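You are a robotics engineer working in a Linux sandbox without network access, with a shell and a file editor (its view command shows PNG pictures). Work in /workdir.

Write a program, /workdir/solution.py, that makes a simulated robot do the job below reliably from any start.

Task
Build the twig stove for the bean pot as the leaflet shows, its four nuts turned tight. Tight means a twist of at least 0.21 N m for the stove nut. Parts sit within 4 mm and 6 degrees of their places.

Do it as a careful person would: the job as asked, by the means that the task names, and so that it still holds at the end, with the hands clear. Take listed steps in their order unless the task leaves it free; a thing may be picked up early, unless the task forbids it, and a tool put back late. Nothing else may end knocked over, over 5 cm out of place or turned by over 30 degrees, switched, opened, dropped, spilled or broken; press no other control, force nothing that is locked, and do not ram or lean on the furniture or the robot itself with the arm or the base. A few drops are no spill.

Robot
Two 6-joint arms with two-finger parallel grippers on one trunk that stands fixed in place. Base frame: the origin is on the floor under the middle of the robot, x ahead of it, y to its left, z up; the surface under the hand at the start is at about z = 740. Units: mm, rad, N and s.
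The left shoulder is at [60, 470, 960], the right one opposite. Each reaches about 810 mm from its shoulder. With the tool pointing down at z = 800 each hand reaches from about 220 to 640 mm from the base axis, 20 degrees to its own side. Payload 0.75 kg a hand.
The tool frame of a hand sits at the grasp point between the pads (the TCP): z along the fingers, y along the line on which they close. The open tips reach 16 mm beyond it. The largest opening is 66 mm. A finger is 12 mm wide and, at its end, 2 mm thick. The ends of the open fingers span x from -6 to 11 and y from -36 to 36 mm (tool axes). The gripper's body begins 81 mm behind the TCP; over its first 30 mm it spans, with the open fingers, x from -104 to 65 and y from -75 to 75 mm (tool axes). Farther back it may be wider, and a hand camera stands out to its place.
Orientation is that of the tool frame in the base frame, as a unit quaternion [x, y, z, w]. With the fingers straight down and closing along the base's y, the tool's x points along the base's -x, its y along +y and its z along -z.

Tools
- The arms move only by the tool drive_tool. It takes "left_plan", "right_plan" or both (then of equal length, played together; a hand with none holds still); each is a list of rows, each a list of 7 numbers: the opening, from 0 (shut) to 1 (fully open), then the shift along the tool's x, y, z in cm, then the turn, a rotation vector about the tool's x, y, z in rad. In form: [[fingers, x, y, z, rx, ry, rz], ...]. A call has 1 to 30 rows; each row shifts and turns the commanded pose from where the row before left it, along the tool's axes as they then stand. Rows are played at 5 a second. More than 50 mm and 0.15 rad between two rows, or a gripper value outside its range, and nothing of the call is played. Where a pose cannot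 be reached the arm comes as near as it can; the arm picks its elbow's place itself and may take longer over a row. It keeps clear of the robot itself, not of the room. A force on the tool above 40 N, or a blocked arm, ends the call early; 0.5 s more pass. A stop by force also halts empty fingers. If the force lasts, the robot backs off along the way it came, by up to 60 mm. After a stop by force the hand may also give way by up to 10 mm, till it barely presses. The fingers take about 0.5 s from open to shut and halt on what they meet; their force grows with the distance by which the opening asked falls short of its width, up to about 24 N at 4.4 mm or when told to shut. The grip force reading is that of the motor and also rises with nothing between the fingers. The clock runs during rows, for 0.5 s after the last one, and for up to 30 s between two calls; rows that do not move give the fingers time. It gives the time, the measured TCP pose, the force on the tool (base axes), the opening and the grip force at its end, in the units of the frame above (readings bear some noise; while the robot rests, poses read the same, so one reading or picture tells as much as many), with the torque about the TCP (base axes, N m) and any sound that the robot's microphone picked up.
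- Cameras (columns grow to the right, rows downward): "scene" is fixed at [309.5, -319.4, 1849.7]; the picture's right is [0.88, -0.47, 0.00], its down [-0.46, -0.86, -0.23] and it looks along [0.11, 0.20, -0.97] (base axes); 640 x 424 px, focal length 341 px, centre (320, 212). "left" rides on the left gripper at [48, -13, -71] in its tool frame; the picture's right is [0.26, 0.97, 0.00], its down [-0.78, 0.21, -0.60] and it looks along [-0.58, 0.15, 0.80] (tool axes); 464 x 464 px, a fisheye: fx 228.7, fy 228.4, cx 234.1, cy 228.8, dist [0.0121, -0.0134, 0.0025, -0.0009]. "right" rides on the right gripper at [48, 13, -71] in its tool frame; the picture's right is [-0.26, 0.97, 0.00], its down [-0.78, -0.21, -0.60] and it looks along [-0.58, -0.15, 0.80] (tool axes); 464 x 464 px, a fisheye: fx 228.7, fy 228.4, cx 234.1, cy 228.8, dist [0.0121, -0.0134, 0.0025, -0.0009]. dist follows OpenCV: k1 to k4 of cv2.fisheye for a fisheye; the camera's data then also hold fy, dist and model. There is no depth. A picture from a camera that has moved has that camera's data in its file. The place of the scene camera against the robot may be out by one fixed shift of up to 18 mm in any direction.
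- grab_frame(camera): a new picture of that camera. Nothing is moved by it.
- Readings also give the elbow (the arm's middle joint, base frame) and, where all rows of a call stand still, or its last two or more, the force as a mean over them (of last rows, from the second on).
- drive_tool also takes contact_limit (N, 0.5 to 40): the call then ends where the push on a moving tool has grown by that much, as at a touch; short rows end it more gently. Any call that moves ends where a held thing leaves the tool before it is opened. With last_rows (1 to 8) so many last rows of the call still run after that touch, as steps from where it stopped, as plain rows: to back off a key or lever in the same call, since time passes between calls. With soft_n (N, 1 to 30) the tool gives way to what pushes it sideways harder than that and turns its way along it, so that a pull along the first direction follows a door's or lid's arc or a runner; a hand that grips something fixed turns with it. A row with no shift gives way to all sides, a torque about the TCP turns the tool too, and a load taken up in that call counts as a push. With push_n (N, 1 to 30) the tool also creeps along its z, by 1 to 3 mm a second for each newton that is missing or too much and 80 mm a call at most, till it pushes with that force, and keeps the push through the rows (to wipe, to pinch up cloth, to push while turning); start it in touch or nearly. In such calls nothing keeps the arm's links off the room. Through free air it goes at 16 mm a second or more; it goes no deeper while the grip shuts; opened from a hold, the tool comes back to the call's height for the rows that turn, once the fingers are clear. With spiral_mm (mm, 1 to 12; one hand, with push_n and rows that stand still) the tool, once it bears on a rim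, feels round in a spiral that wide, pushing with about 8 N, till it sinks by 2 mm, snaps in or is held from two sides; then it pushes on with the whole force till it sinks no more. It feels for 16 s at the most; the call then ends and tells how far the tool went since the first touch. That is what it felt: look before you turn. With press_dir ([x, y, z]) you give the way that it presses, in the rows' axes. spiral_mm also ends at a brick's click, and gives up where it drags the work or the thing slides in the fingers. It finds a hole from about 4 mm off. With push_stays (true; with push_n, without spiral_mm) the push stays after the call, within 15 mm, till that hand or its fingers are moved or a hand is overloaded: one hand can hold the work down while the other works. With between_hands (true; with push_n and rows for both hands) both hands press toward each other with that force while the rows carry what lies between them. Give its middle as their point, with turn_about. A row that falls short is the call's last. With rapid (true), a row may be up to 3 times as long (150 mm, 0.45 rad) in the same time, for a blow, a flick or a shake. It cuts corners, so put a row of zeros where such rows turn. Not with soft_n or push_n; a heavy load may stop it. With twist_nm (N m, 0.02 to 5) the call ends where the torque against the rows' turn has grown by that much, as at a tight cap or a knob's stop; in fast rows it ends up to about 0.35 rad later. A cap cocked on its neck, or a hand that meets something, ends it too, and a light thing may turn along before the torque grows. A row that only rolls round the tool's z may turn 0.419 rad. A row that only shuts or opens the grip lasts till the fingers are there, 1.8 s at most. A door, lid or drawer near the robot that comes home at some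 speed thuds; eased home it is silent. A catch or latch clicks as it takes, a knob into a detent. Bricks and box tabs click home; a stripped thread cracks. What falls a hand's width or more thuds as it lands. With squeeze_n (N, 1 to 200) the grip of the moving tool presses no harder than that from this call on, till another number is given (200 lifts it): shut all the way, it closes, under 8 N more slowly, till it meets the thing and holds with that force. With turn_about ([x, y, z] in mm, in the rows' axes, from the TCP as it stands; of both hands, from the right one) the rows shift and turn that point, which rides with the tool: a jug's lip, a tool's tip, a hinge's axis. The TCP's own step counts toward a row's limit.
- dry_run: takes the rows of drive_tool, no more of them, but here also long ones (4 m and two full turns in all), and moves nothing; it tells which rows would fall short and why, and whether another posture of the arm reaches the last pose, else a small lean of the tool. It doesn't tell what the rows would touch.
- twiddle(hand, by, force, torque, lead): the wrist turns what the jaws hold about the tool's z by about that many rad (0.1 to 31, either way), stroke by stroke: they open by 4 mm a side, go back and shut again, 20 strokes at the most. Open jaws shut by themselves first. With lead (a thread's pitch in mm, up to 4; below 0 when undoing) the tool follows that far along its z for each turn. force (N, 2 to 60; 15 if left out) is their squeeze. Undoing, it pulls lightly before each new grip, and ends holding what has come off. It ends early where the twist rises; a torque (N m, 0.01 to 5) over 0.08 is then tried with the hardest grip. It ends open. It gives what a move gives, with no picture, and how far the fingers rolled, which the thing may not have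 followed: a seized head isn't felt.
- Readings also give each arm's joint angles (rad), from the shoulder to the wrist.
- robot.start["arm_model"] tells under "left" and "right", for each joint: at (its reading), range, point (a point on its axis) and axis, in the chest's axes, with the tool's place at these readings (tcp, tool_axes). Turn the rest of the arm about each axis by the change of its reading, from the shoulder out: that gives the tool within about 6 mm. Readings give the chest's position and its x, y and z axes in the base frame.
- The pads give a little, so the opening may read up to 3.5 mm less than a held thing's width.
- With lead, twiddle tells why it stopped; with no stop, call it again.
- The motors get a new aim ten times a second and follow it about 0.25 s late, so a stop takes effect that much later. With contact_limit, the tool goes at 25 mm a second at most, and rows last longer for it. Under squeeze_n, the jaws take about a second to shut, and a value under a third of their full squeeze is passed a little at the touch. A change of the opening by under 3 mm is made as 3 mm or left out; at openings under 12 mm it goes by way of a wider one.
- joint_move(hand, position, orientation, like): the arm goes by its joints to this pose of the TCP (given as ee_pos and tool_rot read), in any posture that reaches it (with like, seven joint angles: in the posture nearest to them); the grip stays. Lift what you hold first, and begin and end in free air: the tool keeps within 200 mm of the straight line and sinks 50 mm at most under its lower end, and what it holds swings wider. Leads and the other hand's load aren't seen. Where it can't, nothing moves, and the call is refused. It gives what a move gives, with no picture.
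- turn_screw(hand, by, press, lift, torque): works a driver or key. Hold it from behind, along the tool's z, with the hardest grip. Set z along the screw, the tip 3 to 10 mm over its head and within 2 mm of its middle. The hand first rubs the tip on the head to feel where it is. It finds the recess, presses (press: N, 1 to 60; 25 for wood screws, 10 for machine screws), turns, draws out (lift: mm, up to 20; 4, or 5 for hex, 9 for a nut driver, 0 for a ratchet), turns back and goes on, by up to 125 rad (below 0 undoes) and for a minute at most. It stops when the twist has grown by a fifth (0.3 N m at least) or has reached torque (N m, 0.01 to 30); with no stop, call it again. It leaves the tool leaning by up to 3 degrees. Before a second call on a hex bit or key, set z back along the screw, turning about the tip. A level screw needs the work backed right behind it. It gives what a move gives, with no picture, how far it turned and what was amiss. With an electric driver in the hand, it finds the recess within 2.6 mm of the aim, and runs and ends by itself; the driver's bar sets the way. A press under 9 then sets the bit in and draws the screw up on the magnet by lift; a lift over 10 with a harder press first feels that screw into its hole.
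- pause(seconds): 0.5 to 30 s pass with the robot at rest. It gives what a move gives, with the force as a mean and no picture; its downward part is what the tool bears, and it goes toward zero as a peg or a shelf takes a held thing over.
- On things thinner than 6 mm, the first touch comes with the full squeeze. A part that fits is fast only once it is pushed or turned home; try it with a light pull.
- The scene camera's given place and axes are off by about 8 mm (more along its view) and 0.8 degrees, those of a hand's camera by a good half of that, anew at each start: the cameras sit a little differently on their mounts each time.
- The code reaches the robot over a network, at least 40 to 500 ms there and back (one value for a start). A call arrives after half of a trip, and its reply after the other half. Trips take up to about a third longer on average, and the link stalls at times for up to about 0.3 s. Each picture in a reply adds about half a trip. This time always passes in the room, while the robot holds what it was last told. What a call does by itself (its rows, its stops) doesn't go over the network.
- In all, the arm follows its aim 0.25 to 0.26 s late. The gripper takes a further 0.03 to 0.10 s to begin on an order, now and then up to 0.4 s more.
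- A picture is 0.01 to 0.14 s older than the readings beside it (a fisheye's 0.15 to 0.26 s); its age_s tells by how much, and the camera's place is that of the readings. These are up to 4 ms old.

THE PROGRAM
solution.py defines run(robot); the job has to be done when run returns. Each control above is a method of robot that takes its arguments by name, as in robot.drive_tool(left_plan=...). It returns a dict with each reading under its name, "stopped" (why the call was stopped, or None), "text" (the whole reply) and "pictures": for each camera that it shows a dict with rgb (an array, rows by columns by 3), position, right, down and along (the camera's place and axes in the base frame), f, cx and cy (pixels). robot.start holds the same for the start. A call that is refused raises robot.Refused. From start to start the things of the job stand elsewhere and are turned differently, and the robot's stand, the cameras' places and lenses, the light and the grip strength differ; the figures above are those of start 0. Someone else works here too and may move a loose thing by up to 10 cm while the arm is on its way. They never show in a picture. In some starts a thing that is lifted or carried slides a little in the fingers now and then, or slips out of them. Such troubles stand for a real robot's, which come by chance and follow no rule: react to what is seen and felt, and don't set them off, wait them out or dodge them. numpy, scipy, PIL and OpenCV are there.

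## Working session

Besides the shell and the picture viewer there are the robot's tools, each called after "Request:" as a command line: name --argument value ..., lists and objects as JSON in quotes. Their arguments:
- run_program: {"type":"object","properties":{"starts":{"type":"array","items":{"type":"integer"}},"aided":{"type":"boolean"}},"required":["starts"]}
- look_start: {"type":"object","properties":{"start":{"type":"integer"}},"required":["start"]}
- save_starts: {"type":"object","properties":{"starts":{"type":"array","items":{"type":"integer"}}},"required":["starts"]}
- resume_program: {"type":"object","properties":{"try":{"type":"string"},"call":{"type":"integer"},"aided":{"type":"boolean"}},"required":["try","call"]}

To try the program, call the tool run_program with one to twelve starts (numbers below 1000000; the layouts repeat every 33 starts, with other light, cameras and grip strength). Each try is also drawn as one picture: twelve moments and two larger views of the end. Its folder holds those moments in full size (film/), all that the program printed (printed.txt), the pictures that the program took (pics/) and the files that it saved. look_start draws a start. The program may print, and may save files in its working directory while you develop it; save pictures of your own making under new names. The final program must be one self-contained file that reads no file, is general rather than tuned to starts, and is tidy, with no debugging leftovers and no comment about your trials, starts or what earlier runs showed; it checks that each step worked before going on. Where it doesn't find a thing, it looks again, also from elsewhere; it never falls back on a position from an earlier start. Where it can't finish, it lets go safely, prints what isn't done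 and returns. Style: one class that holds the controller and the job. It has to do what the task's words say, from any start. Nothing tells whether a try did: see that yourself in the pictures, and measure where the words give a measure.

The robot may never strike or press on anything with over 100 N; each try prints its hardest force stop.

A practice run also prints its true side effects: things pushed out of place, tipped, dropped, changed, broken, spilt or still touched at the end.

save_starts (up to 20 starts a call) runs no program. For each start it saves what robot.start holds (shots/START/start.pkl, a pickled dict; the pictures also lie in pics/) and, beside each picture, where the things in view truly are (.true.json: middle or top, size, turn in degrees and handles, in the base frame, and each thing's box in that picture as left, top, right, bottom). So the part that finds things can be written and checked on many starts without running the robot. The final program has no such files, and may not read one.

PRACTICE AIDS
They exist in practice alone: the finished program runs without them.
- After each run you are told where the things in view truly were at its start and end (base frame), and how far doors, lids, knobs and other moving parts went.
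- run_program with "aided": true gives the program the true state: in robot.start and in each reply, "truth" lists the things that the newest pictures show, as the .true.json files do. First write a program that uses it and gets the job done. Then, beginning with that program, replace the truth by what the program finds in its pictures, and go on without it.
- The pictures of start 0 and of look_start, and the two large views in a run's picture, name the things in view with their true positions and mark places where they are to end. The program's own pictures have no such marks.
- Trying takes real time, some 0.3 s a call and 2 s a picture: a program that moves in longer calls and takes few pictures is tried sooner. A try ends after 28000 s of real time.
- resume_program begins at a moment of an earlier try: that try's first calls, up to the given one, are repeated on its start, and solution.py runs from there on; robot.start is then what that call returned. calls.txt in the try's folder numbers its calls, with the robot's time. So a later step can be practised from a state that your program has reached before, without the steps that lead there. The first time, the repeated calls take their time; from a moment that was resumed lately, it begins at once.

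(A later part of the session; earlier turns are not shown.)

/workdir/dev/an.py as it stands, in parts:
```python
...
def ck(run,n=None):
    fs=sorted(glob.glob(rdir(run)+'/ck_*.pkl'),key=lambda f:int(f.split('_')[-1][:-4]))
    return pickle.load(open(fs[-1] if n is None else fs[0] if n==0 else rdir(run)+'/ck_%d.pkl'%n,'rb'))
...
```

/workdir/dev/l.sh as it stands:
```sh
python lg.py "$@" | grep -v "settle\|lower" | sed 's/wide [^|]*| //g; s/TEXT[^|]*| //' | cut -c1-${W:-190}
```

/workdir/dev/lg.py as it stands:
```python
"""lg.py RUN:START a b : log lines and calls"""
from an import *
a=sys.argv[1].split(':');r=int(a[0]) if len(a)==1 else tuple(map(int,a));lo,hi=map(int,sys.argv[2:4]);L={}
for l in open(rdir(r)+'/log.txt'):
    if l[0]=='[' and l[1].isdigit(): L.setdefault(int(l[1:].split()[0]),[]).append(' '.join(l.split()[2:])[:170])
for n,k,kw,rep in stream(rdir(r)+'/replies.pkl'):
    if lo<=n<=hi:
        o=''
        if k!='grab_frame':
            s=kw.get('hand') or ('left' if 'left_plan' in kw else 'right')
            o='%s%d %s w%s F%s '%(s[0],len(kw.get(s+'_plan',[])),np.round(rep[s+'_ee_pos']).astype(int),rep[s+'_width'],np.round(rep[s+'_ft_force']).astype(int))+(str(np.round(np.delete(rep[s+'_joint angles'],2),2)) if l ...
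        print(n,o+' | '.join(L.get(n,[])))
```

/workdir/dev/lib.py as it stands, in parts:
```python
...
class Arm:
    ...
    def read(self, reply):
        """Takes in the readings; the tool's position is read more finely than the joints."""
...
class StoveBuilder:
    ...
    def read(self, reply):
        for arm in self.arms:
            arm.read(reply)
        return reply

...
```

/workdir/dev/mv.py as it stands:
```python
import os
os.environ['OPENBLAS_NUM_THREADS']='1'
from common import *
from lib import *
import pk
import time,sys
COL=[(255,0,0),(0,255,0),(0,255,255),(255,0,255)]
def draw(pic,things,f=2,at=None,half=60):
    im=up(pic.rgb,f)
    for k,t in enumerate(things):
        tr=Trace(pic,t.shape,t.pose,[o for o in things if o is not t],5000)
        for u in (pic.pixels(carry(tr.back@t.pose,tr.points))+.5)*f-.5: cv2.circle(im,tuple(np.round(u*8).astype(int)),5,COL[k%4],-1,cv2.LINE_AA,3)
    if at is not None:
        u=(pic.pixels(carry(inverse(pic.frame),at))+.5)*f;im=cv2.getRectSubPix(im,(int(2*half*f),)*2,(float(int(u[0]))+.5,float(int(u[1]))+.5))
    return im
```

```bash
cd /workdir/dev; for s in 37 39 43; do echo == $s; grep -E "SETBACK|CHECKPOINT (fitted|drawn|searched)|\* (draw|move|base|search)" ../runs/051_start$s/log.txt | cut -c1-130; done
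```

```text
== 37
[38 82] * search 0 [] []
[38 82] CHECKPOINT searched
[38 82] CHECKPOINT drawn
[38 82] * move ash pan 4.07 left 16
[60 144] * move ash pan 1.17 right 1
[86 192] CHECKPOINT fitted ash pan
[86 192] * move fire grate 0.42 right 1
[108 227] CHECKPOINT fitted fire grate
[108 227] * draw [ 0.   72.12  0.  ] 18.09 right [-113.   21.   29.]
[129 275] * base 0.56 6388.87 [-12.2 -41.9   0.8   0.3   0.2 -21. ]
[129 275] CHECKPOINT drawn
[129 275] * move fire brick 0.0 right 1
[138 295] SETBACK stopped in row 9 (right hand): the held thing left the tool; the commanded pose is now the measured one
[146 308] * move fire brick 0.07 right 1
[169 345] CHECKPOINT fitted fire brick
[169 345] * move fire brick 0.0 right 1
[192 381] CHECKPOINT fitted fire brick
[192 381] * move fire brick 0.32 right 1
[217 422] CHECKPOINT fitted fire brick
[217 422] * move stove wall 1.5 right 1
[257 496] CHECKPOINT fitted stove wall
[257 496] * move stove wall 1.75 right 1
[265 510] SETBACK the stove wall can't be put down as it is held
[346 648] SETBACK the stove wall does not go into its place
[425 772] SETBACK the stove wall does not go into its place
[450 815] * move stove wall 2.12 right 1
[457 826] SETBACK the stove wall can't be put down as it is held
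[511 892] SETBACK the stove wall does not go into its place
[591 1023] SETBACK the stove wall does not go into its place
[614 1064] * move stove wall 2.38 right 1
[621 1076] SETBACK the stove wall can't be put down as it is held
[629 1098] * base 0.54 5049.31 [-0.3 -0.8 -0.  -0.1  0.  -0.4]
[660 1163] SETBACK a straight move would leave the arm's reach
[698 1228] SETBACK stopped in row 16 (right hand): the force on the tool passed its limit at 42 N (the readings are from after the
== 39
[39 76] * search 0 ['stove nut'] [[222.0, 16.0, 760.0], [277.0, 263.0, 760.0]]
[48 112] * search 1 [] []
[48 112] CHECKPOINT searched
[48 112] CHECKPOINT drawn
[48 112] * move ash pan 4.04 left 16
[70 151] * move ash pan 1.04 right 1
[93 197] CHECKPOINT fitted ash pan
[93 197] * move fire grate 0.53 right 1
[117 235] CHECKPOINT fitted fire grate
[117 235] * draw [ 0.   57.47  0.  ] 18.73 right [-113.   21.   29.]
[128 256] SETBACK stopped in row 5 (right hand): the held thing left the tool; the commanded pose is now the measured one
[137 273] * base 0.65 6692.11 [ -3.6 -28.8  -0.7   0.1  -0.2 -15.4]
[137 273] CHECKPOINT drawn
[137 273] * move fire brick 0.0 right 1
[164 308] CHECKPOINT fitted fire brick
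[164 308] * move fire brick 0.02 right 1
[193 346] CHECKPOINT fitted fire brick
[193 346] * move fire brick 0.21 right 1
[220 380] CHECKPOINT fitted fire brick
[220 380] * move stove wall 1.5 right 1
[229 398] SETBACK the stove wall can't be put down as it is held
[305 510] SETBACK the stove wall does not go into its place
[313 528] * base 0.69 4743.15 [-1.3 -1.2  0.5 -0.1  0.4  0.4]
[363 606] SETBACK the stove wall does not go into its place
[371 626] * base 0.64 5142.91 [0.2 0.6 0.  0.4 0.  0.1]
[418 702] SETBACK the stove wall does not go into its place
[426 719] * base 0.65 4918.63 [-0.1 -0.1  0.2 -0.3 -0.1 -0.1]
[466 785] * move stove wall 3.17 left 1
[496 836] CHECKPOINT fitted stove wall
[496 836] * move stove wall 1.5 right 1
[505 851] SETBACK the stove wall can't be put down as it is held
[541 909] * move stove wall 1.81 right 1
[570 951] CHECKPOINT fitted stove wall
[570 951] * move stove wall 1.91 right 1
[577 963] SETBACK stopped in row 8 (right hand): the held thing left the tool; the commanded pose is now the measured one
[585 973] * move stove wall 2.03 right 1
[592 984] SETBACK the stove wall can't be put down as it is held
[615 1020] * move stove wall 2.08 right 1
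[683 1130] SETBACK the stove wall does not go into its place
[692 1150] * base 0.64 4427.07 [ 0.2  0.5 -0.2 -0.1  0.1  0.1]
[755 1252] SETBACK the stove wall does not go into its place
[764 1277] * base 0.64 3892.83 [-2.3 -1.2  0.8  0.2 -0.1  1.5]
[833 1368] SETBACK the stove wall does not go into its place
[859 1407] * move stove wall 2.23 right 1
[866 1420] SETBACK the stove wall can't be put down as it is held
[931 1514] SETBACK the stove wall does not go into its place
== 43
[39 78] * search 0 [] []
[39 78] CHECKPOINT searched
[39 78] * move pot rest 0.0 right 42
[65 132] * move pot rest 0.06 right 37
[93 173] * draw [-62.59  -0.    -0.  ] 1.07 right [71. 20. 29.]
[106 196] SETBACK a pose was out of reach
[114 209] * base 0.69 7058.74 [ 0.9  1.5 -0.1 -0.1 -0.  -1.6]
[114 209] CHECKPOINT drawn
[114 209] * move ash pan 1.32 left 1
[140 250] CHECKPOINT fitted ash pan
[140 250] * move fire grate 0.44 right 1
[165 291] CHECKPOINT fitted fire grate
[165 291] CHECKPOINT drawn
[165 291] * move fire brick 0.0 right 1
[190 332] CHECKPOINT fitted fire brick
[190 332] * move fire brick 0.0 right 1
[216 368] CHECKPOINT fitted fire brick
[216 368] * move fire brick 0.0 right 1
[240 401] CHECKPOINT fitted fire brick
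[240 401] * move stove wall 1.5 right 1
[247 415] SETBACK the stove wall can't be put down as it is held
[314 507] SETBACK the stove wall does not go into its place
[338 547] * move stove wall 1.66 right 1
[402 635] CHECKPOINT fitted stove wall
[402 635] * move stove wall 1.5 right 1
[409 649] SETBACK the stove wall can't be put down as it is held
[431 686] * move stove wall 1.9 right 1
[460 736] CHECKPOINT fitted stove wall
[460 736] * move stove wall 1.51 right 1
[468 753] SETBACK the stove wall can't be put down as it is held
[551 861] SETBACK the stove wall does not go into its place
[576 901] * move stove wall 1.72 right 1
[586 917] SETBACK the stove wall can't be put down as it is held
[672 1037] SETBACK the stove wall does not go into its place
[696 1077] * move stove wall 2.0 right 1
[721 1121] CHECKPOINT fitted stove wall
[721 1121] * move stove front 0.01 right 1
[746 1163] CHECKPOINT fitted stove front
[746 1163] * move stove top 0.93 left 1
[775 1209] CHECKPOINT fitted stove top
[775 1209] * move stove nut 0.46 left 1
[818 1342] SETBACK the fingers did not get the nut on its stud
[828 1365] * base 0.65 3014.72 [-0.8 -0.2 -0.1  0.2  0.4 -0.3]
[844 1399] CHECKPOINT fitted stove nut
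[844 1399] * move stove nut 0.49 right 1
[896 1529] CHECKPOINT fitted stove nut
[896 1529] * move stove nut 0.87 left 1
[944 1675] SETBACK stopped in row 13 (right hand): the held thing left the tool; the commanded pose is now the measured one
[953 1691] * base 0.6 2631.14 [-0.4  0.2 -1.2  0.2  0.2  0.1]
[963 1721] SETBACK the fingers did not get the nut on its stud
[964 1723] SETBACK stopped in row 5 (right hand): the held thing left the tool; the commanded pose is now the measured one
[972 1736] * base 0.76 2884.5 [ 0.8  2.1  2.7 -0.2 -0.2 -0.1]
[987 1770] CHECKPOINT fitted stove nut
[987 1770] * move stove nut 1.57 left 1
[1044 1926] SETBACK the fingers did not get the nut on its stud
```

```bash
cd /workdir/dev; W=200 sh l.sh 51:61 346 400; cat an.py
```

```text
346 drift 0.6 2037.52 1.73 [-1. 0.5 1.4 -0.3 0.3 -0.3] | * seated fire brick 0.93 2.95 [ 0.1 -0. -0. 0. 0.2 -0.8] | CHECKPOINT fitted fire brick | * move stove wall 2.42 right 1
347 l18 [355 449 965] w28.7 F[6 0 0] TEXT stops so far: 2
348 r30 [ 576 -288  886] w18.5 F[-7 -3  2] TEXT stops so far: 2
349 r2 [ 574 -288  866] w18.5 F[2 0 4] TEXT stops so far: 2
350 drift 0.61 2193.19 1.34 [ 1.4 0. 1.1 0.2 -0.4 -0.1] | again stove wall 0.7 675.68 3.5 [-0.2 -1.5 0.1 -1.8 -0. -0.5]
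358 r1 [ 577 -291  846] w2.7 F[-1  0  2] gripped 2.7 2.6
359 r10 [ 575 -291  874] w2.7 F[  1   1 -10] TEXT stops so far: 2
360 hold 2.7 0.76 589 21.52 [ -1.6 0.8 -12.4 0.3 3.4 0.5] | put inf | SETBACK the stove wall can't be put down as it is held
361 r7 [ 570 -289  858] w2.7 F[-5 -2 -2] TEXT stops so far: 2
362 r9 [ 570 -287  893] w2.7 F[  1   0 -10] TEXT stops so far: 2
363 r0 [ 572 -288  906] w2.7 F[ 5  3 -8] put 5.71
364 r3 [ 583 -295  868] w2.7 F[2 0 0] CHECKPOINT hover | joints [ 0.38 0.53 1.55 -0.27 0.64 -2.54]
365 hold 2.7 0.79 596 11.41 [ -2.5 1.2 -16. 0.2 3.6 0.4] | drift 0.62 1796.44 4.27 [ 0.8 0.7 -1.5 -0.4 -0.6 -0.2]
370 hold 2.7 0.9 633 14.43 [ -4. 0.5 -20.1 5.4 4.8 3.2] | drift 0.6 1800.59 1.19 [ 0.4 -0.1 -0.8 -0.1 -0.4 -0. ]
377 r29 [ 588 -290  846] w2.8 F[ 9  7 -2] rubbed [ 0.06 -4. -3.84] [ 8.6 7.3 -2.4]
378 hold 2.8 0.89 584 21.44 [ -3.4 0.7 -18.3 4.9 6.3 3.4] | drift 0.58 1627.2 1.45 [ 1.5 0.4 -1.1 -0.2 -0.4 -0.2] | in 0 13.46 5.41 [-0.58 1.62 -0.11]
379 r5 [ 588 -290  846] w2.8 F[-12  -1   5] TEXT stops so far: 2
381 r29 [ 588 -290  846] w2.8 F[ 3  5 -3] rubbed [-0.77 -3.48 -6.52] [ 3.3 4.7 -3.1]
382 hold 2.8 0.76 589 19.82 [ -3.5 1.3 -17.5 1. 7.4 1.5] | drift 0.6 1617.44 4.82 [ 1.7 0.7 -2.5 -0.5 -0.6 -0.3] | down 0 12.1 4.85 [ 3.09 1.21 -0.31]
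387 hold 2.7 0.79 579 13.06 [ -5.2 1.2 -16.7 0.5 10. 0.9] | drift 0.62 1873.65 2.93 [ 0. 0.6 -1.5 -0.2 -0.5 -0. ]
395 hold 2.8 0.81 566 10.59 [ -4.3 1.2 -16.3 -0.4 11.4 0.5] | drift 0.58 1989.61 1.62 [ 0.9 0.6 -2. -0.3 -0.3 -0.1] | in 1 12.84 4.54 [ 1.1 1.77 -0.11]
396 r6 [ 589 -293  848] w2.8 F[-11  -6   5] TEXT stops so far: 2
398 r29 [ 590 -294  848] w2.7 F[4 1 0] rubbed [-1.73 1.79 -6.36] [3.7 1.1 0.1]
399 hold 2.7 0.82 555 9.49 [ -4.1 1.1 -16. -0.6 12.8 0.5] | drift 0.6 1948.3 0.14 [ 0.8 0.2 -0.5 -0.1 0. -0. ] | down 1 12.54 4.71 [0.63 2.08 0.15]
"""offline analysis of Dev runs"""
from mv import *
def rdir(run): return glob.glob(f'/workdir/runs/{run:03d}_*' if isinstance(run,int) else f'/workdir/runs/{run[0]:03d}_start{run[1]}')[0]
def lookn(run): return [int(f[-8:-4]) for f in sorted(glob.glob(rdir(run)+'/looks/*.pkl'))]
def look(run,n,arms=None):
    d=pickle.load(open(rdir(run)+'/looks/%04d.pkl'%n,'rb'));p=Picture(d['data']);a=Arm(d['side']);a.errors=d['errors'];a.mount=d['mount'];a.joints=d['joints'];a.width=d['width']
    if arms: b=arms[d['side']=='right'];a.errors=b.errors;a.mount=b.mount
    p.arm=a;p.joints=d['joints'];p.frame=a.tool@a.mount;p.n=n;p.truth=d['truth']
    for piece in Hand(d['width']).pieces(): p.cover(carry(inverse(a.mount),piece))
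    return p
def stream(path):
    f=open(path,'rb');o=[]
    try:
        while 1: o.append(pickle.load(f))
    except Exception: return o
def ck(run,n=None):
    fs=sorted(glob.glob(rdir(run)+'/ck_*.pkl'),key=lambda f:int(f.split('_')[-1][:-4]))
    return pickle.load(open(fs[-1] if n is None else fs[0] if n==0 else rdir(run)+'/ck_%d.pkl'%n,'rb'))
def lab(im,t):
    im=np.ascontiguousarray(im).copy();cv2.putText(im,str(t),(4,18),0,.6,(255,255,0),2);return im
def surveys():
    o={}
    for d in sorted(glob.glob('/workdir/runs/*/ck_*.pkl')):
        r,s=d.split('/')[-2].split('_start')
        if 19<=int(r)<=23: o[int(s)]=(int(r),int(s))
    return [o[k] for k in sorted(o)]
def filepic(f):
    d=json.load(open(f[:-4]+'.json'));d['rgb']=cv2.imread(f)[...,::-1];return Picture(d)
def survey(r,pics=True):
    c=ck(r);b=StoveBuilder.__new__(StoveBuilder);b.step=None;b.setbacks=0;b.__dict__.update(c);b.note=b.say=lambda *a:None
    for t,s in zip(b.fixtures,(TABLE_TOP,STAND,BOARD,BASE,LEAFLET,WALL_AND_SILL)): t.shape=s
    aside=min(b.board.pose[1,3],-18)
    if len(b.fixtures)<6: b.fixtures.append(Thing(WALL_AND_SILL,pose(Y*aside)))
    for a in b.arms: a.__dict__.update({**Arm(a.side).__dict__,**{k:v for k,v in a.__dict__.items() if k!='home'}})
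    b.right.elbow_room=20-aside
    return b,[look(r,n,b.arms) for n in lookn(r)] if pics else None
def truths(r):
    seen={}
    for n,k,kw,rep in stream(rdir(r)+'/replies.pkl'):
        for t in rep.get('truth') or []:
            if not any(u['name']==t['name'] and norm(np.subtract(u['centre'],t['centre']))<6 for u in seen.values()): seen[len(seen)]=t
    return list(seen.values())
def state(run,n=None):
    b=StoveBuilder.__new__(StoveBuilder);b.__dict__.update(ck(run,n));b.note=b.say=lambda *a:None;b.mark=lambda *a:None
    return b
```

```bash
cd /workdir/dev; cat v.py z.py; python z.py 51:61 2 360 365
```

```text
"""v.py RUN[:START] n n ... : looks with their fits drawn (n<0: none drawn)"""
from an import *
a=sys.argv[1].split(':');r=int(a[0]) if len(a)==1 else tuple(map(int,a))
ms=stream(rdir(r)+'/marks.pkl');ns=[int(x) for x in sys.argv[2:]];f=2 if len(ns)<=2 else 1.4 if len(ns)<=3 else 1;ims=[]
for n in ns:
    p=look(r,abs(n));p.rgb=np.uint8(255*(p.rgb/255.)**.75);im=up(p.rgb,f)
    for k,(m,sh,T,share) in enumerate([x for x in ms if x[0]==n]):
        tr=Trace(p,sh,p.frame@T,[],900)
        for u in (p.pixels(carry(T,tr.points))+.5)*f-.5: cv2.circle(im,tuple(np.round(u*8).astype(int)),5,COL[k%4],-1,cv2.LINE_AA,3)
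    ims.append(lab(im,abs(n)))
save('a.png',tile(ims,min(len(ns),4 if len(ns)>6 or len(ns)==4 else 3)))
"""z.py RUN[:START] K n n ... : crops round the K-th fit of each look, plain and drawn"""
from an import *
a=sys.argv[1].split(':');r=int(a[0]) if len(a)==1 else tuple(map(int,a));K=int(sys.argv[2])
ms=stream(rdir(r)+'/marks.pkl');A=[];B=[]
for n in map(int,sys.argv[3:]):
    p=look(r,n);m,sh,T,share=[x for x in ms if x[0]==n][K]
    u=p.pixels(carry(T,Trace(p,sh,p.frame@T,[],900).points));c=(u.min(0)+u.max(0))/2;h=(u.max(0)-u.min(0)).max()/2+14;S=380;f=S/2/h
    M=np.array([[f,0,S/2-f*c[0]],[0,f,S/2-f*c[1]]]);im=cv2.warpAffine(np.uint8(255*(p.rgb/255.)**.75),M,(S,S),flags=cv2.INTER_CUBIC);A.append(lab(im,n))
    for v in (u-c)*f+S/2: cv2.circle(im,tuple(np.round(v*8).astype(int)),6,COL[0],-1,cv2.LINE_AA,3)
    B.append(lab(im,round(share,2)))
save('a.png',tile(A+B,len(A)))Traceback (most recent call last):
  File "/workdir/dev/z.py", line 6, in <module>
    p=look(r,n);m,sh,T,share=[x for x in ms if x[0]==n][K]
                             ~~~~~~~~~~~~~~~~~~~~~~~~~~^^^
IndexError: list index out of range
```

View /workdir/view/a.png

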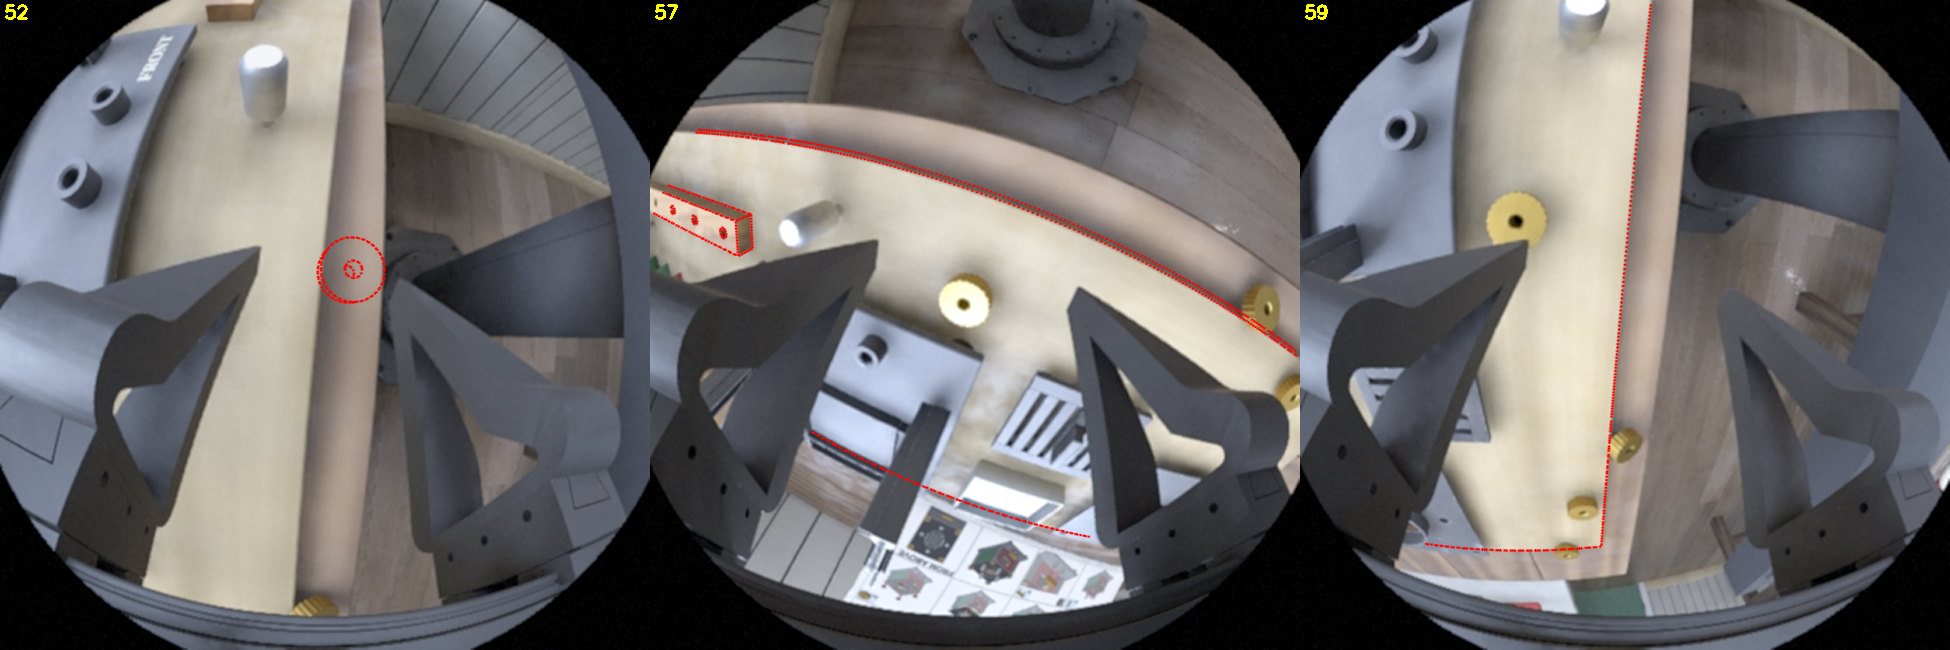

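```bash
cd /workdir/dev; cat src/d_vision.py
```

```text
# ---------------------------------------------------------------------------------- pictures

class Picture:
    """A camera's picture and its edges; `frame` is the pose of the camera."""

    DIRECTIONS = 8
    CONTRAST = 0.025
    PINHOLE = (1 / 3, 2 / 15, 17 / 315, 62 / 2835)

    def __init__(self, data):
        rgb = np.asarray(data["rgb"], np.float32)
        self.rgb = np.asarray(data["rgb"], np.uint8) #DEV
        axes = np.array([data["right"], data["down"], data["along"]]).T
        self.frame = pose(data["position"], Rotation.from_matrix(axes).as_matrix())
        self.focal = np.array([data["f"], data.get("fy", data["f"])], np.float32)
        self.centre = np.array([data["cx"], data["cy"]], np.float32)
        self.bend = np.float32([*data.get("dist", self.PINHOLE)[::-1], 1])
        rows, columns = np.indices(rgb.shape[:2])
        self.clear = np.hypot(columns - self.centre[0], rows - self.centre[1]) < 1.065 * self.focal[0]
        self.clear[[0, 1, -2, -1]] = self.clear[:, [0, 1, -2, -1]] = False
        self.shade = cv2.GaussianBlur(np.log(rgb + 60), (0, 0), 0.6)
        self.arm = self.joints = None

    @property
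    def eye(self):
        return self.frame[:3, 3]

    def cover(self, corners):
        """Masks what a convex piece with these corners hides."""
        depth = unit(corners.mean(0))
        flat = corners / (corners @ depth)[:, None]
        rim = flat[cv2.convexHull(np.float32(np.cross(flat, depth)[:, :2]), returnPoints=False)[:, 0]]
        rim = np.linspace(rim, np.roll(rim, -1, 0), 6, endpoint=False, axis=1).reshape(-1, 3)
        border = [np.round(self.pixels(rim)).astype(np.int32)]
        hidden = cv2.fillPoly(np.zeros(self.clear.shape, np.uint8), border, 1)
        self.clear &= cv2.polylines(hidden, border, True, 1, 5) == 0

    def pixels(self, points):
        """Where points of the camera's frame show."""
        aside = np.sqrt(points[..., 0] ** 2 + points[..., 1] ** 2 + 1e-12)
        angle = np.arctan2(aside, points[..., 2])
        scale = angle * np.polyval(self.bend, np.minimum(angle, 1.4) ** 2) / aside
        return points[..., :2] * scale[..., None] * self.focal + self.centre

    def cells(self, pixels):
        rows, columns = self.clear.shape
        return (np.clip(pixels[..., 1] + 0.5, 0, rows - 1).astype(int),
                np.clip(pixels[..., 0] + 0.5, 0, columns - 1).astype(int))

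    def shows(self, points, things=()):
        """Which points of the base frame are in view."""
        shown = self.clear[self.cells(self.pixels(carry(inverse(self.frame), points)))]
        shown[shown] = ~screened(points[shown], self.eye, things)
        return shown

    def _worth(self, strength):
        return strength ** 2 / (strength ** 2 + self.CONTRAST ** 2)

    @cached_property
    def edge_nearness(self):
        """For each direction, a map that is high on edges that face that way and fades off them."""
        across = cv2.Sobel(self.shade, -1, 1, 0, scale=1 / 8)
        down = cv2.Sobel(self.shade, -1, 0, 1, scale=1 / 8)
        mean = np.full((1, 3), 1 / 3)
        xx, yy, xy = (cv2.transform(a * b, mean) for a, b in ((across, across), (down, down), (across, down)))
        strength, facing = np.sqrt(xx + yy), np.arctan2(2 * xy, xx - yy) / 2
        rows, columns = np.indices(strength.shape, np.float32)
        dx, dy = np.cos(facing), np.sin(facing)
        beside = np.maximum(cv2.remap(strength, columns + dx, rows + dy, cv2.INTER_LINEAR),
                            cv2.remap(strength, columns - dx, rows - dy, cv2.INTER_LINEAR))
        crest = (strength >= beside) & self.clear
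        worth, facing = self._worth(strength[crest]), facing[crest]
        kernels = [cv2.getStructuringElement(kind, (3, 3)) for kind in (cv2.MORPH_CROSS, cv2.MORPH_RECT)]
        maps = np.zeros((self.DIRECTIONS, *strength.shape), np.float32)
        for index, layer in enumerate(maps):
            layer[crest] = worth * np.cos(facing - index * np.pi / self.DIRECTIONS) ** 8
            for kernel in kernels * 3:
                np.maximum(layer, 0.72 * cv2.dilate(layer, kernel), out=layer)
        maps[:, ~self.clear] = 0.2
        return maps

    def explained(self, things, width):
        """For each direction, a map of the strips along those edges of the things that face that way."""
        maps = np.zeros((self.DIRECTIONS, *self.clear.shape), np.uint8)
        for thing in things:
            maps[Trace(self, thing.shape, thing.pose, [other for other in things if other is not thing], 3000).cells] = 1
        maps |= np.roll(maps, 1, 0) | np.roll(maps, -1, 0)
        return np.array([cv2.dilate(layer, np.ones((width, width))) for layer in maps], bool)

    def enclosure(self, known):
        """A map that is high inside small closed outlines, other than those of the known things."""
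        narrow, long = [], []
        for index, layer in enumerate(np.maximum(self.edge_nearness - 0.3, 0) / 0.7 * ~self.explained(known, 7)):
            way, sides = rotation(Z * index * np.pi / self.DIRECTIONS)[:2, 0], []
            for reach in (15, -15, 26, -26):
                ends = np.round(26 + np.outer([2 * np.sign(reach), reach], way)).astype(int).tolist()
                sides.append(cv2.dilate(layer, cv2.line(np.zeros((53, 53), np.uint8), *ends, 1)).clip(0))
            narrow.append(np.sqrt(sides[0] * sides[1]))
            long.append((sides[2] + sides[3]) / 2)
        return np.sqrt(cv2.GaussianBlur(np.max(narrow * np.roll(long, self.DIRECTIONS // 2, 0), 0), (0, 0), 1.5))

    def edges_across(self, pixels, normals, reach):
        """Offsets and worth of the edges that cross each normal within so many pixels."""
        offsets = np.arange(-reach - 1, reach + 1.1, 0.5)
        line = pixels[:, None] + offsets[:, None] * normals[:, None]
        aside = (normals[:, ::-1] * [1.2, -1.2])[:, None]
        left, middle, right = (cv2.remap(self.shade, (line + side * aside).astype(np.float32), None, cv2.INTER_CUBIC)
                               for side in (-1, 0, 1))
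        profile = (left + middle + right) / 3
        strength = norm(profile[:, 2:] - profile[:, :-2]) / 3 ** 0.5
        skew = norm(right - left)[:, 2:-2] / 3 ** 0.5 / 2.4
        before, peak, after = strength[:, :-2], strength[:, 1:-1], strength[:, 2:]
        crest = (peak > before) & (peak >= after) & (skew < 0.7 * peak) & self.clear[self.cells(line[:, 2:-2])]
        worth = self._worth(peak) * crest * (peak / (strength.max(1, keepdims=True) + 1e-9)) ** 0.3
        places = offsets[2:-2] + crest * 0.25 * (after - before) / np.maximum(2 * peak - before - after, 1e-9)
        best = np.argsort(-worth, axis=1)[:, :3]
        return np.take_along_axis(places, best, 1), np.take_along_axis(worth, best, 1)


class Trace:
    """Evenly spread points of as much of a shape's outline as a picture can show."""

    def __init__(self, picture, shape, frame, others, most):
        self.picture, self.back = picture, inverse(picture.frame)
        eye, seen = carry(inverse(frame), picture.eye), self.back @ frame
        points, runs = shape.outline(eye)
        pixels = picture.pixels(carry(seen, points))
        strokes = picture.pixels(carry(seen, points + runs)) - pixels
        lengths = norm(strokes) * picture.clear[picture.cells(pixels)]
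        spacing = max(2.0, lengths.sum() / most)
        chosen = np.diff(np.floor(np.cumsum(np.minimum(lengths, spacing)) / spacing), prepend=0) > 0
        chosen[chosen] = ~shape.hides(points[chosen], eye)
        chosen[chosen] = ~screened(carry(frame, points[chosen]), picture.eye, others)
        self.points, self.runs = points[chosen], runs[chosen]
        self.length = np.maximum(lengths[chosen], spacing).sum()
        facing = np.arctan2(-strokes[chosen, 0], strokes[chosen, 1]) / np.pi
        self.facing = np.round(facing * picture.DIRECTIONS).astype(int) % picture.DIRECTIONS
        self.cells = (self.facing, *picture.cells(pixels[chosen]))

    def __len__(self):
        return len(self.points)

    def nearness(self, frames):
        """For each of some poses near the trace's own, how near its points lie to edges, summed up."""
        pixels = self.picture.pixels(carry_all(np.float32(self.back @ frames), np.float32(self.points)))
        return self.picture.edge_nearness[(self.facing, *self.picture.cells(pixels))].sum(1)

    def project(self, frame):
        """Pixels and normals of the points, and how the pixels move with the pose."""
        frame = self.back @ frame
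        seen = carry(frame, self.points)
        pixels = self.picture.pixels(seen)
        slope = np.stack([self.picture.pixels(seen + 0.01 * axis) - pixels for axis in frame[:3, :3].T], -1) * 100
        along = unit(np.einsum("nij,nj->ni", slope, self.runs))
        return pixels, along[:, ::-1] * [1, -1], np.concatenate([slope, np.cross(self.points[:, None], slope)], 2)

    def edges(self, frame, reach):
        """How the points move across the outline with the pose, and the edges that lie that way.

        At a short reach, an edge counts only for the line of the outline that it is nearest to.
        """
        pixels, normals, motion = self.project(frame)
        motion = np.einsum("ni,nij->nj", normals, motion)
        places, worth = self.picture.edges_across(pixels, normals, reach)
        if reach <= 3:
            pixels, normals = np.float32(pixels), np.float32(normals)
            tangents = normals[:, ::-1] * np.float32([1, -1])
            across, along = (ways @ pixels.T - (ways * pixels).sum(1, keepdims=True) for ways in (normals, tangents))
            across *= (np.abs(along) < 0.6 * self.length / len(self)) & (np.abs(normals @ normals.T) > 0.9)
            worth *= places < 0.6 * np.where(across > 0.8, across, np.inf).min(1, keepdims=True)
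            worth *= places > 0.6 * np.where(across < -0.8, across, -np.inf).max(1, keepdims=True)
        return motion, places, worth


class Match:
    """A shape's pose as fitted to pictures.

    `share` is how much of its visible outline lies on their edges, `length` that outline's length
    in pixels, `information` what the pictures alone tell of the pose, and `surprise` how far the
    pose is from the one expected, in squared deviations.
    """

    def __init__(self, frame, share=0.0, length=0.0, information=np.zeros((6, 6)), surprise=0.0):
        self.pose, self.share, self.length = frame, share, length
        self.information, self.surprise = information, surprise

    @property
    def merit(self):
        return self.share - 0.002 * self.surprise * (1 + self.surprise / 8)


class Fit:
    """Fits a shape to the edges of some pictures, near a guess of its pose with a given covariance."""

    def __init__(self, pictures, shape, guess, spread, others=()):
        self.pictures, self.shape, self.others = pictures, shape, others
        self.guess, self.spread, self.firmness = guess, spread, np.linalg.inv(spread)

    def _traces(self, frame, most):
        most = max(100, most / max(1, len(self.pictures)))
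        traces = (Trace(picture, self.shape, frame, self.others, most) for picture in self.pictures)
        return [trace for trace in traces if len(trace) >= 10]

    def _search(self, traces, count):
        """Promising poses, by annealed random search."""
        random, total = np.random.default_rng(0), sum(map(len, traces))
        root = np.linalg.cholesky(self.spread)
        scaled = np.vstack([trace.project(self.guess)[2] for trace in traces]).reshape(-1, 6) @ root
        sizes, ways = np.linalg.eigh(scaled.T @ scaled / total)
        sizes, root = np.sqrt(np.maximum(sizes, 1e-9)), root @ ways

        def frames(draws):
            changes = draws @ root.T
            return self.guess @ poses(changes[:, :3], Rotation.from_rotvec(changes[:, 3:]).as_matrix())

        def scores(draws):
            tried = frames(draws)
            return sum(trace.nearness(tried) for trace in traces) / total - 0.002 * (draws ** 2).sum(1)

        draws = random.normal(size=(int(np.clip(12 * np.prod(1 + sizes / 2), 200, 2500)), 6))
        draws[0] = 0
        values = scores(draws)
        for keep, tries, stride in ((24, 16, 3.0), (14, 20, 2.0), (8, 24, 1.2), (count, 30, 0.7)):
            leaders = []
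            for index in np.argsort(-values)[:200]:
                if len(leaders) < keep and (norm((draws[leaders] - draws[index]) * sizes) > 2.5).all():
                    leaders.append(index)
            steps = random.normal(size=(len(leaders), tries, 6)) * np.minimum(0.6 * stride / sizes, 0.6)
            steps[:, 0] = 0
            trials = draws[leaders, None] + steps
            values = scores(trials.reshape(-1, 6)).reshape(-1, tries)
            draws, values = trials[np.arange(len(leaders)), values.argmax(1)], values.max(1)
        return list(frames(draws[values > 0.8 * values.max() - 0.01]))

    def _settle(self, traces, frame, widths):
        """Draws the outline onto the nearest edges, heeding ever nearer ones."""
        edges = [trace.edges(frame, round(2 * widths[0] + 1)) for trace in traces]
        motion, places, worth = (np.vstack(column) for column in zip(*edges))
        before, change = to_change(inverse(self.guess) @ frame), np.zeros(6)
        trust = min(1.0, 150 / len(places)) / 0.6 ** 2
        for width in widths:
            misses = places - (motion @ change)[:, None]
            likely = worth * np.exp(-0.5 * (misses / width) ** 2)
            weights = likely / (likely.sum(1, keepdims=True) + 0.15) * trust
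            information = motion.T @ (weights.sum(1)[:, None] * motion)
            pull = motion.T @ (weights * misses).sum(1) - self.firmness @ (before + change)
            change = change + np.linalg.solve(information + self.firmness, pull)
        share = (worth * np.exp(-0.5 * ((places - (motion @ change)[:, None]) / 0.9) ** 2)).max(1).mean()
        length, total = sum(trace.length for trace in traces), before + change
        return Match(frame @ from_change(change), share, length, information, total @ self.firmness @ total)

    def best(self, rivals=4):
        """The best match, after so many rival poses have been followed up."""
        few, traces = self._traces(self.guess, 220), self._traces(self.guess, 450)
        if not few or not traces:
            return Match(self.guess)
        starts = self._search(few, rivals) + [self.guess]
        best = max((self._settle(traces, start, (2, 2, 1.5, 1.5, 1, 1, 1)) for start in starts), key=merit)
        traces = self._traces(best.pose, 900)
        if not traces:
            return Match(self.guess)
        for widths in ((1.5, 1.5, 1.2, 1, 1), (1, 0.8, 0.7, 0.7), (0.7, 0.7, 0.7)):
            best = self._settle(traces, best.pose, widths)
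        return best


def merit(match):
    return match.merit


def support(match):
    """How much more of the pictures' edges the match explains than chance would."""
    return (match.share - 0.33) * match.length


def scan(pictures, shape, stances, places, others=(), most=60):
    """Tries each stance of the shape at all of some neighbouring places; gives scores and poses, best first."""
    found = []
    for stance in stances:
        frames = poses(places + stance[:3, 3], stance[:3, :3])
        traces = [Trace(picture, shape, pose(places.mean(0)) @ stance, others, most) for picture in pictures]
        scores = sum(trace.nearness(frames) for trace in traces) / (sum(map(len, traces)) + 10)
        found.append((scores.max(), frames[scores.argmax()]))
    return sorted(found, key=lambda pair: -pair[0])
```

```bash
cd /workdir/dev; python v.py 51:61 360 -360
```

```text
(no output)
```

View /workdir/view/a.png

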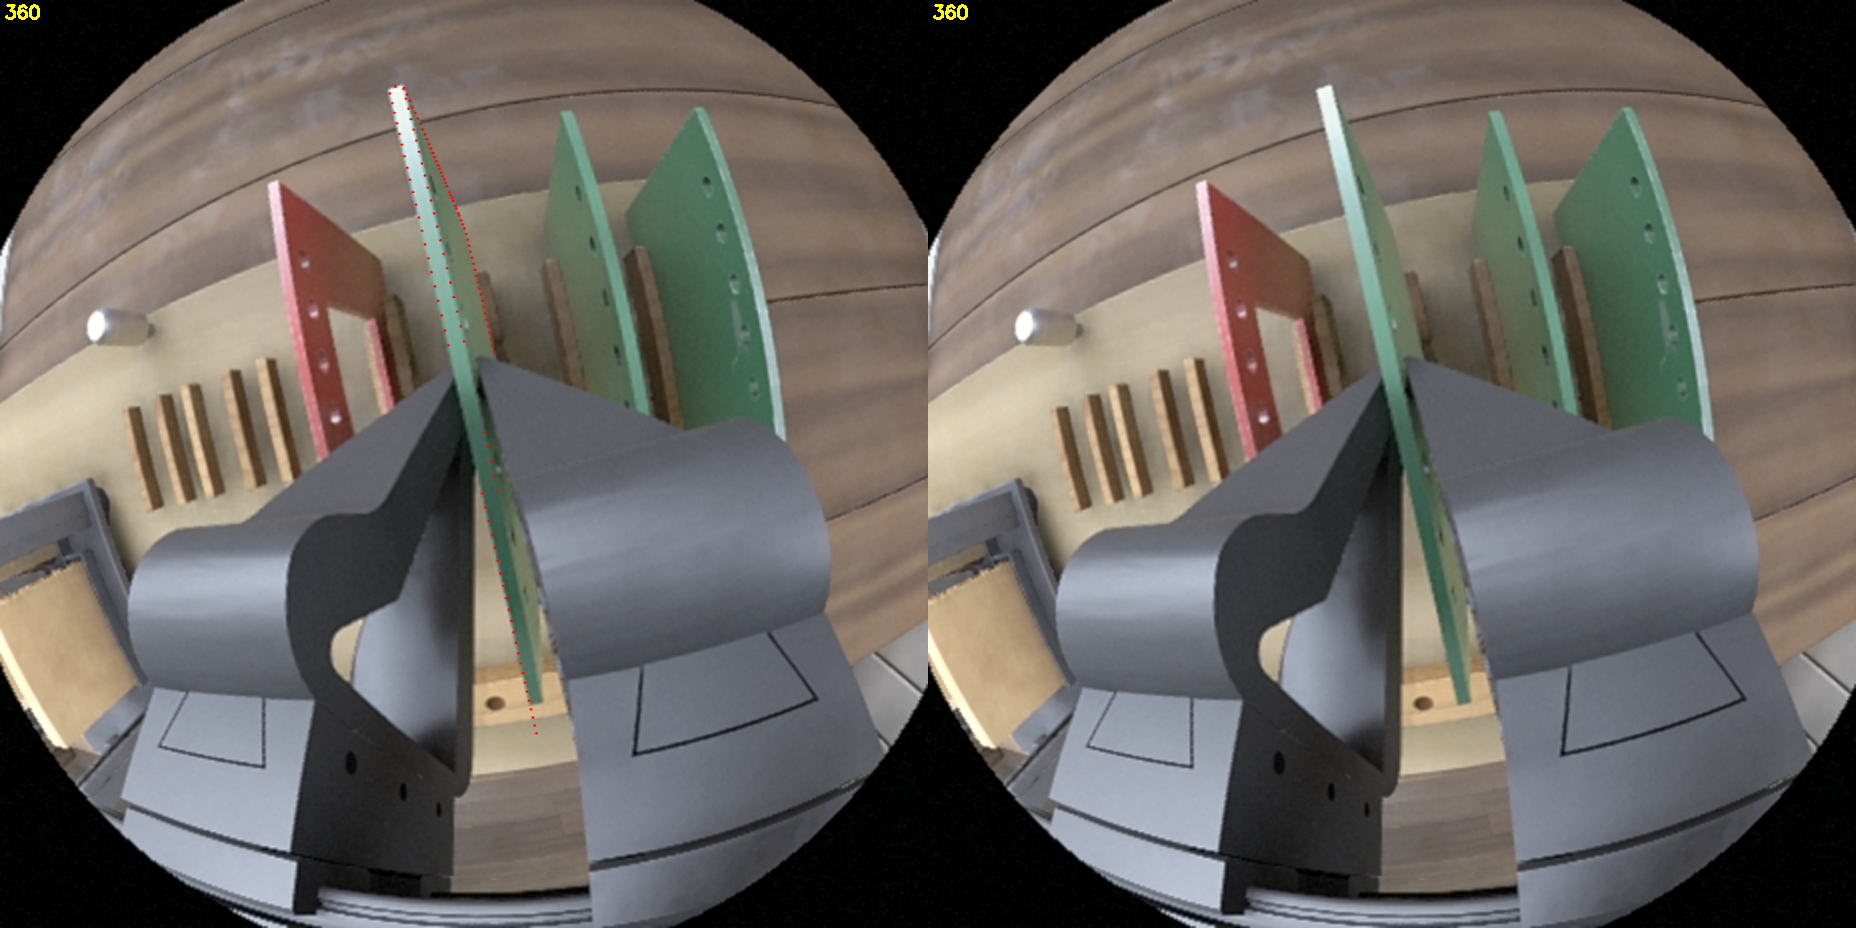

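```bash
cd /workdir/dev; ls ../runs | tail -22 | tr '\n' ' '; cat > q27.py <<'E'
"""in-hand fits of sheets: first look after each take"""
from an import *
import lib
def cases(runs=(49,50,51),names=('stove wall','stove front')):
    out=[]
    for d in sorted(glob.glob('/workdir/runs/*')):
        r,s=d.split('/')[-1].split('_start')[:2]
        if int(r) not in runs: continue
        r=(int(r),int(s));L=open(d+'/log.txt').read().split('\n');cur=None;g=False;n0=None
        for l in L:
            if not l: continue
            n=int(l[1:].split()[0])
            if '* move' in l: cur=next((x for x in names if x in l),None);g=False;n0=None
            elif cur and 'gripped' in l: g=True
            elif cur and g and '] hold' in l and n0 is None: n0=n;was=l.split('] hold')[1]
            elif cur and n0 and 'CHECKPOINT hover' in l:
                a=[a for a in ck(r,n)['arms'] if a.load][0];out.append((r,n0,cur,a.grip,was));cur=None
    return out
if __name__=='__main__':
    C=cases();pickle.dump(C,open('/tmp/holds.pkl','wb'))
    for c in C: print(c[0],c[1],c[2],c[4][:70],'tilt',round(np.degrees(np.arcsin(c[3][2,0]))))
E
python q27.py
```

```text
046_start61 047_start43 048_start43 049_start34 049_start35 049_start37 049_start42 049_start43 049_start51 049_start61 050_start34 050_start35 050_start37 050_start42 050_start44 050_start61 051_start37 051_start39 051_start42 051_start43 051_start55 051_start61 (49, 37) 216 stove wall  2.4 0.61 653 3.78 [ 0.7 -0.2  0.7 -1.3 -2.6 -0.4] tilt 0
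(49, 37) 266 stove wall  2.4 0.59 596 3.29 [ 2.9 -0.2 -3.9 -0.2  1.4  0.1] tilt -18
(49, 37) 298 stove wall  2.4 0.7 700 3.03 [10.9  1.2  1.4 -0.2 -0.2 -0. ] tilt -18
(49, 37) 335 stove wall  2.4 0.71 504 34.15 [-6.3  0.1  9.3 -2.4  3.1 -1. ] tilt 18
(49, 42) 260 stove wall  2.5 0.67 607 11.08 [  0.5   0.1   0.8  -1.6 -10.2  -0.8] tilt 0
(49, 42) 290 stove wall  2.5 0.78 647 1.17 [ 0.6  0.2 -1.  -0.2 -3.2  0.1] tilt -24
(49, 42) 381 stove wall  2.5 0.66 665 8.44 [ 6.6  0.2  1.3 -0.1 -2.3  0.1] tilt -24
(49, 42) 536 stove wall  2.5 0.53 560 8.89 [-1.7  0.7 -1.1  1.9 -1.4 -0.3] tilt -24
(49, 43) 259 stove wall  2.7 0.74 615 0.38 [ 0.3 -0.1  0.2 -0.3 -0.9 -0.1] tilt 0
(49, 43) 285 stove wall  2.7 0.73 628 0.17 [ 1.4  0.1 -1.8 -0.1 -1.4 -0. ] tilt 0
(49, 43) 314 stove wall  2.7 0.76 610 0.83 [ 0.2 -0.2  3.3 -0.2 -0.6  0.1] tilt 0
(49, 43) 343 stove front  2.6 0.69 1166 0.05 [ 0.5 -0.  -1.4 -0.1 -0.2 -0.1] tilt 0
(49, 51) 203 stove wall  2.6 0.69 850 1.21 [ 0.9 -0.1  0.5 -0.6 -2.3 -0.2] tilt 0
(49, 51) 231 stove wall  2.6 0.73 767 1.78 [ 2.2  0.   1.4 -0.3 -0.2  0. ] tilt -24
(49, 51) 256 stove wall  2.6 0.73 751 6.45 [ 4.  -0.2  1.6 -0.4  1.9  0.5] tilt -24
(49, 51) 315 stove front  2.4 0.7 1523 0.3 [ 0.8 -0.1 -1.3 -0.2 -0.9 -0.1] tilt 0
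(50, 34) 274 stove wall  2.8 0.69 597 2.7 [ 2.   0.2 -1.4 -0.6 -2.5 -0.5] tilt 12
(50, 34) 333 stove wall  2.8 0.74 634 2.11 [ 0.2 -0.3  2.1  0.1 -0.2  0.3] tilt -48
(50, 34) 362 stove wall  2.8 0.7 561 10.62 [ 7.   0.4  2.4  0.4 -1.   0.1] tilt -54
(50, 34) 389 stove front  2.5 0.67 1078 2.61 [ 0.   0.1 -4.7 -0.3 -1.  -0.1] tilt 12
(50, 35) 322 stove wall  2.6 0.8 599 5.73 [-1.  -0.2 -6.4 -0.3 -2.5 -0.2] tilt 0
(50, 35) 370 stove wall  2.6 0.69 543 8.04 [-2.  -1.1 -0.1  0.3  2.8  0. ] tilt 18
(50, 35) 606 stove wall  2.6 0.69 722 6.29 [ 4.  -1.9  1.1  2.6 -5.1 -0.3] tilt -24
(50, 35) 635 stove wall  2.6 0.84 584 1.34 [-0.  -0.2  2.3 -0.1  0.8 -0.1] tilt 0
(50, 35) 663 stove wall  2.6 0.76 548 1.35 [-0.2  0.3 -1.7  0.4 -0.3  0.1] tilt 30
(50, 35) 692 stove front  2.6 0.78 1058 0.34 [ 1.2  0.  -1.1  0.2 -0.3 -0.2] tilt 6
(50, 37) 411 stove wall  2.4 0.62 592 2.73 [-1.9  0.3  2.  -0.4 -1.6 -0.5] tilt 12
(50, 37) 451 stove wall  2.4 0.6 596 7.11 [ 2.1  0.4 -3.3 -0.9 -3.6 -1. ] tilt 18
(50, 37) 917 stove wall  2.4 0.41 272 1.72 [-3.6 -0.3  2.4  0.9 22.3  1.7] tilt 30
(50, 37) 956 stove wall  2.4 0.63 542 0.33 [ 0.8  0.1  1.1  0.  -2.5 -0.1] tilt 24
(50, 42) 261 stove wall  2.5 0.71 660 0.63 [ 0.9 -0.1 -0.3 -0.3 -2.1 -0.1] tilt 0
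(50, 42) 291 stove wall  2.5 0.7 660 1.5 [ 1.5  0.3  2.4 -0.  -0.6  0. ] tilt -24
(50, 42) 316 stove wall  2.5 0.6 691 8.12 [-5.2 -0.1  5.   0.1 -1.5 -0.1] tilt -24
(50, 42) 340 stove front  2.5 0.7 1203 0.28 [ 0.9  0.1  0.3 -0.  -0.7 -0.2] tilt 0
(50, 44) 252 stove wall  2.8 0.78 582 0.15 [-0.2 -0.1 -0.9 -0.2 -0.2  0. ] tilt 6
(50, 44) 279 stove wall  2.8 0.69 440 1.11 [ 0.6  0.1 -2.7 -0.1 -0.7  0.1] tilt 42
(50, 44) 329 stove wall  2.8 0.82 564 0.37 [ 1.3  0.  -1.  -0.2 -0.9 -0.1] tilt 12
(50, 44) 361 stove wall  2.8 0.68 726 7.29 [-1.4 -0.1  6.9 -0.3 -0.5 -0.1] tilt 12
(50, 44) 388 stove front  2.5 0.72 1029 1.44 [ 0.6  0.1 -2.8  0.  -0.1  0.1] tilt 12
(51, 37) 225 stove wall  2.4 0.61 573 19.35 [-1.6  1.3 -6.8 -0.3 -0.1 -0. ] tilt 0
(51, 37) 265 stove wall  2.4 0.56 545 36.08 [ -1.5   1.7 -10.9  -0.4  -1.6  -0.8] tilt 12
(51, 37) 457 stove wall  2.4 0.66 594 24.42 [-3.3  1.5 -7.4  0.4 -0.3 -0.1] tilt -12
(51, 37) 621 stove wall  2.4 0.74 384 26.59 [ -3.2   3.6 -19.8   1.6   1.4   0.7] tilt 12
(51, 39) 229 stove wall  2.8 0.76 504 24.41 [ -3.9   0.9 -11.    0.    0.3   0.3] tilt 0
(51, 39) 476 stove wall  2.8 0.77 568 15.32 [ 0.6 -1.3 -5.9 -0.4 -1.9  0.2] tilt -36
(51, 39) 505 stove wall  2.8 0.71 514 29.87 [ -3.4   1.1 -12.7  -0.4  -1.5   0.3] tilt 0
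(51, 39) 549 stove wall  2.8 0.73 517 14.27 [-3.6  1.1 -5.6  0.5  2.3  0.3] tilt -12
(51, 39) 592 stove wall  2.8 0.66 533 8.42 [ -7.3   1.9 -16.7   0.3  -1.4  -0.2] tilt -18
(51, 39) 624 stove wall  2.8 0.72 476 5.16 [-1.   0.4 -4.7  0.1  0.4  0.3] tilt 12
(51, 39) 866 stove wall  2.8 0.71 490 4.74 [-0.1  0.3 -5.9 -0.2  0.1  0.3] tilt 12
(51, 43) 247 stove wall  2.7 0.78 541 22.39 [ -2.5   1.  -11.2   0.1   0.8   0.2] tilt 0
(51, 43) 345 stove wall  2.7 0.82 522 11.84 [-2.2  0.9 -6.2  0.1  2.1  0.2] tilt 0
(51, 43) 409 stove wall  2.7 0.72 539 28.04 [ -2.9   1.2 -12.4   0.2  -1.7  -0.1] tilt 0
(51, 43) 438 stove wall  2.7 0.85 547 20.71 [-1.2  1.4 -7.2  0.3  1.1  0.1] tilt -6
(51, 43) 468 stove wall  2.7 0.72 575 25.35 [  1.5   1.1 -10.7  -0.1  -1.1   0.2] tilt 0
(51, 43) 586 stove wall  2.7 0.82 505 13.63 [-1.8  1.  -8.7  0.2  1.3  0.3] tilt 6
(51, 43) 703 stove wall  2.7 0.81 550 15.09 [-0.8  1.1 -7.4  0.2  0.9  0.1] tilt -6
(51, 43) 728 stove front  2.6 0.58 1063 5.66 [-2.   0.5 -6.1 -0.3 -0.1 -0.3] tilt 0
(51, 55) 333 stove wall  2.8 0.77 457 8.94 [ -8.1   2.1 -14.8   0.2   0.7  -0.1] tilt 0
(51, 55) 592 stove wall  2.8 0.82 513 16.45 [-1.2  1.3 -6.3  0.5 -0.8 -0.1] tilt -12
(51, 55) 620 stove wall  2.8 0.68 494 15.39 [-1.5  1.3 -6.   0.  -0.2 -0. ] tilt 0
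(51, 61) 360 stove wall  2.7 0.76 589 21.52 [ -1.6   0.8 -12.4   0.3   3.4   0.5] tilt 30
```

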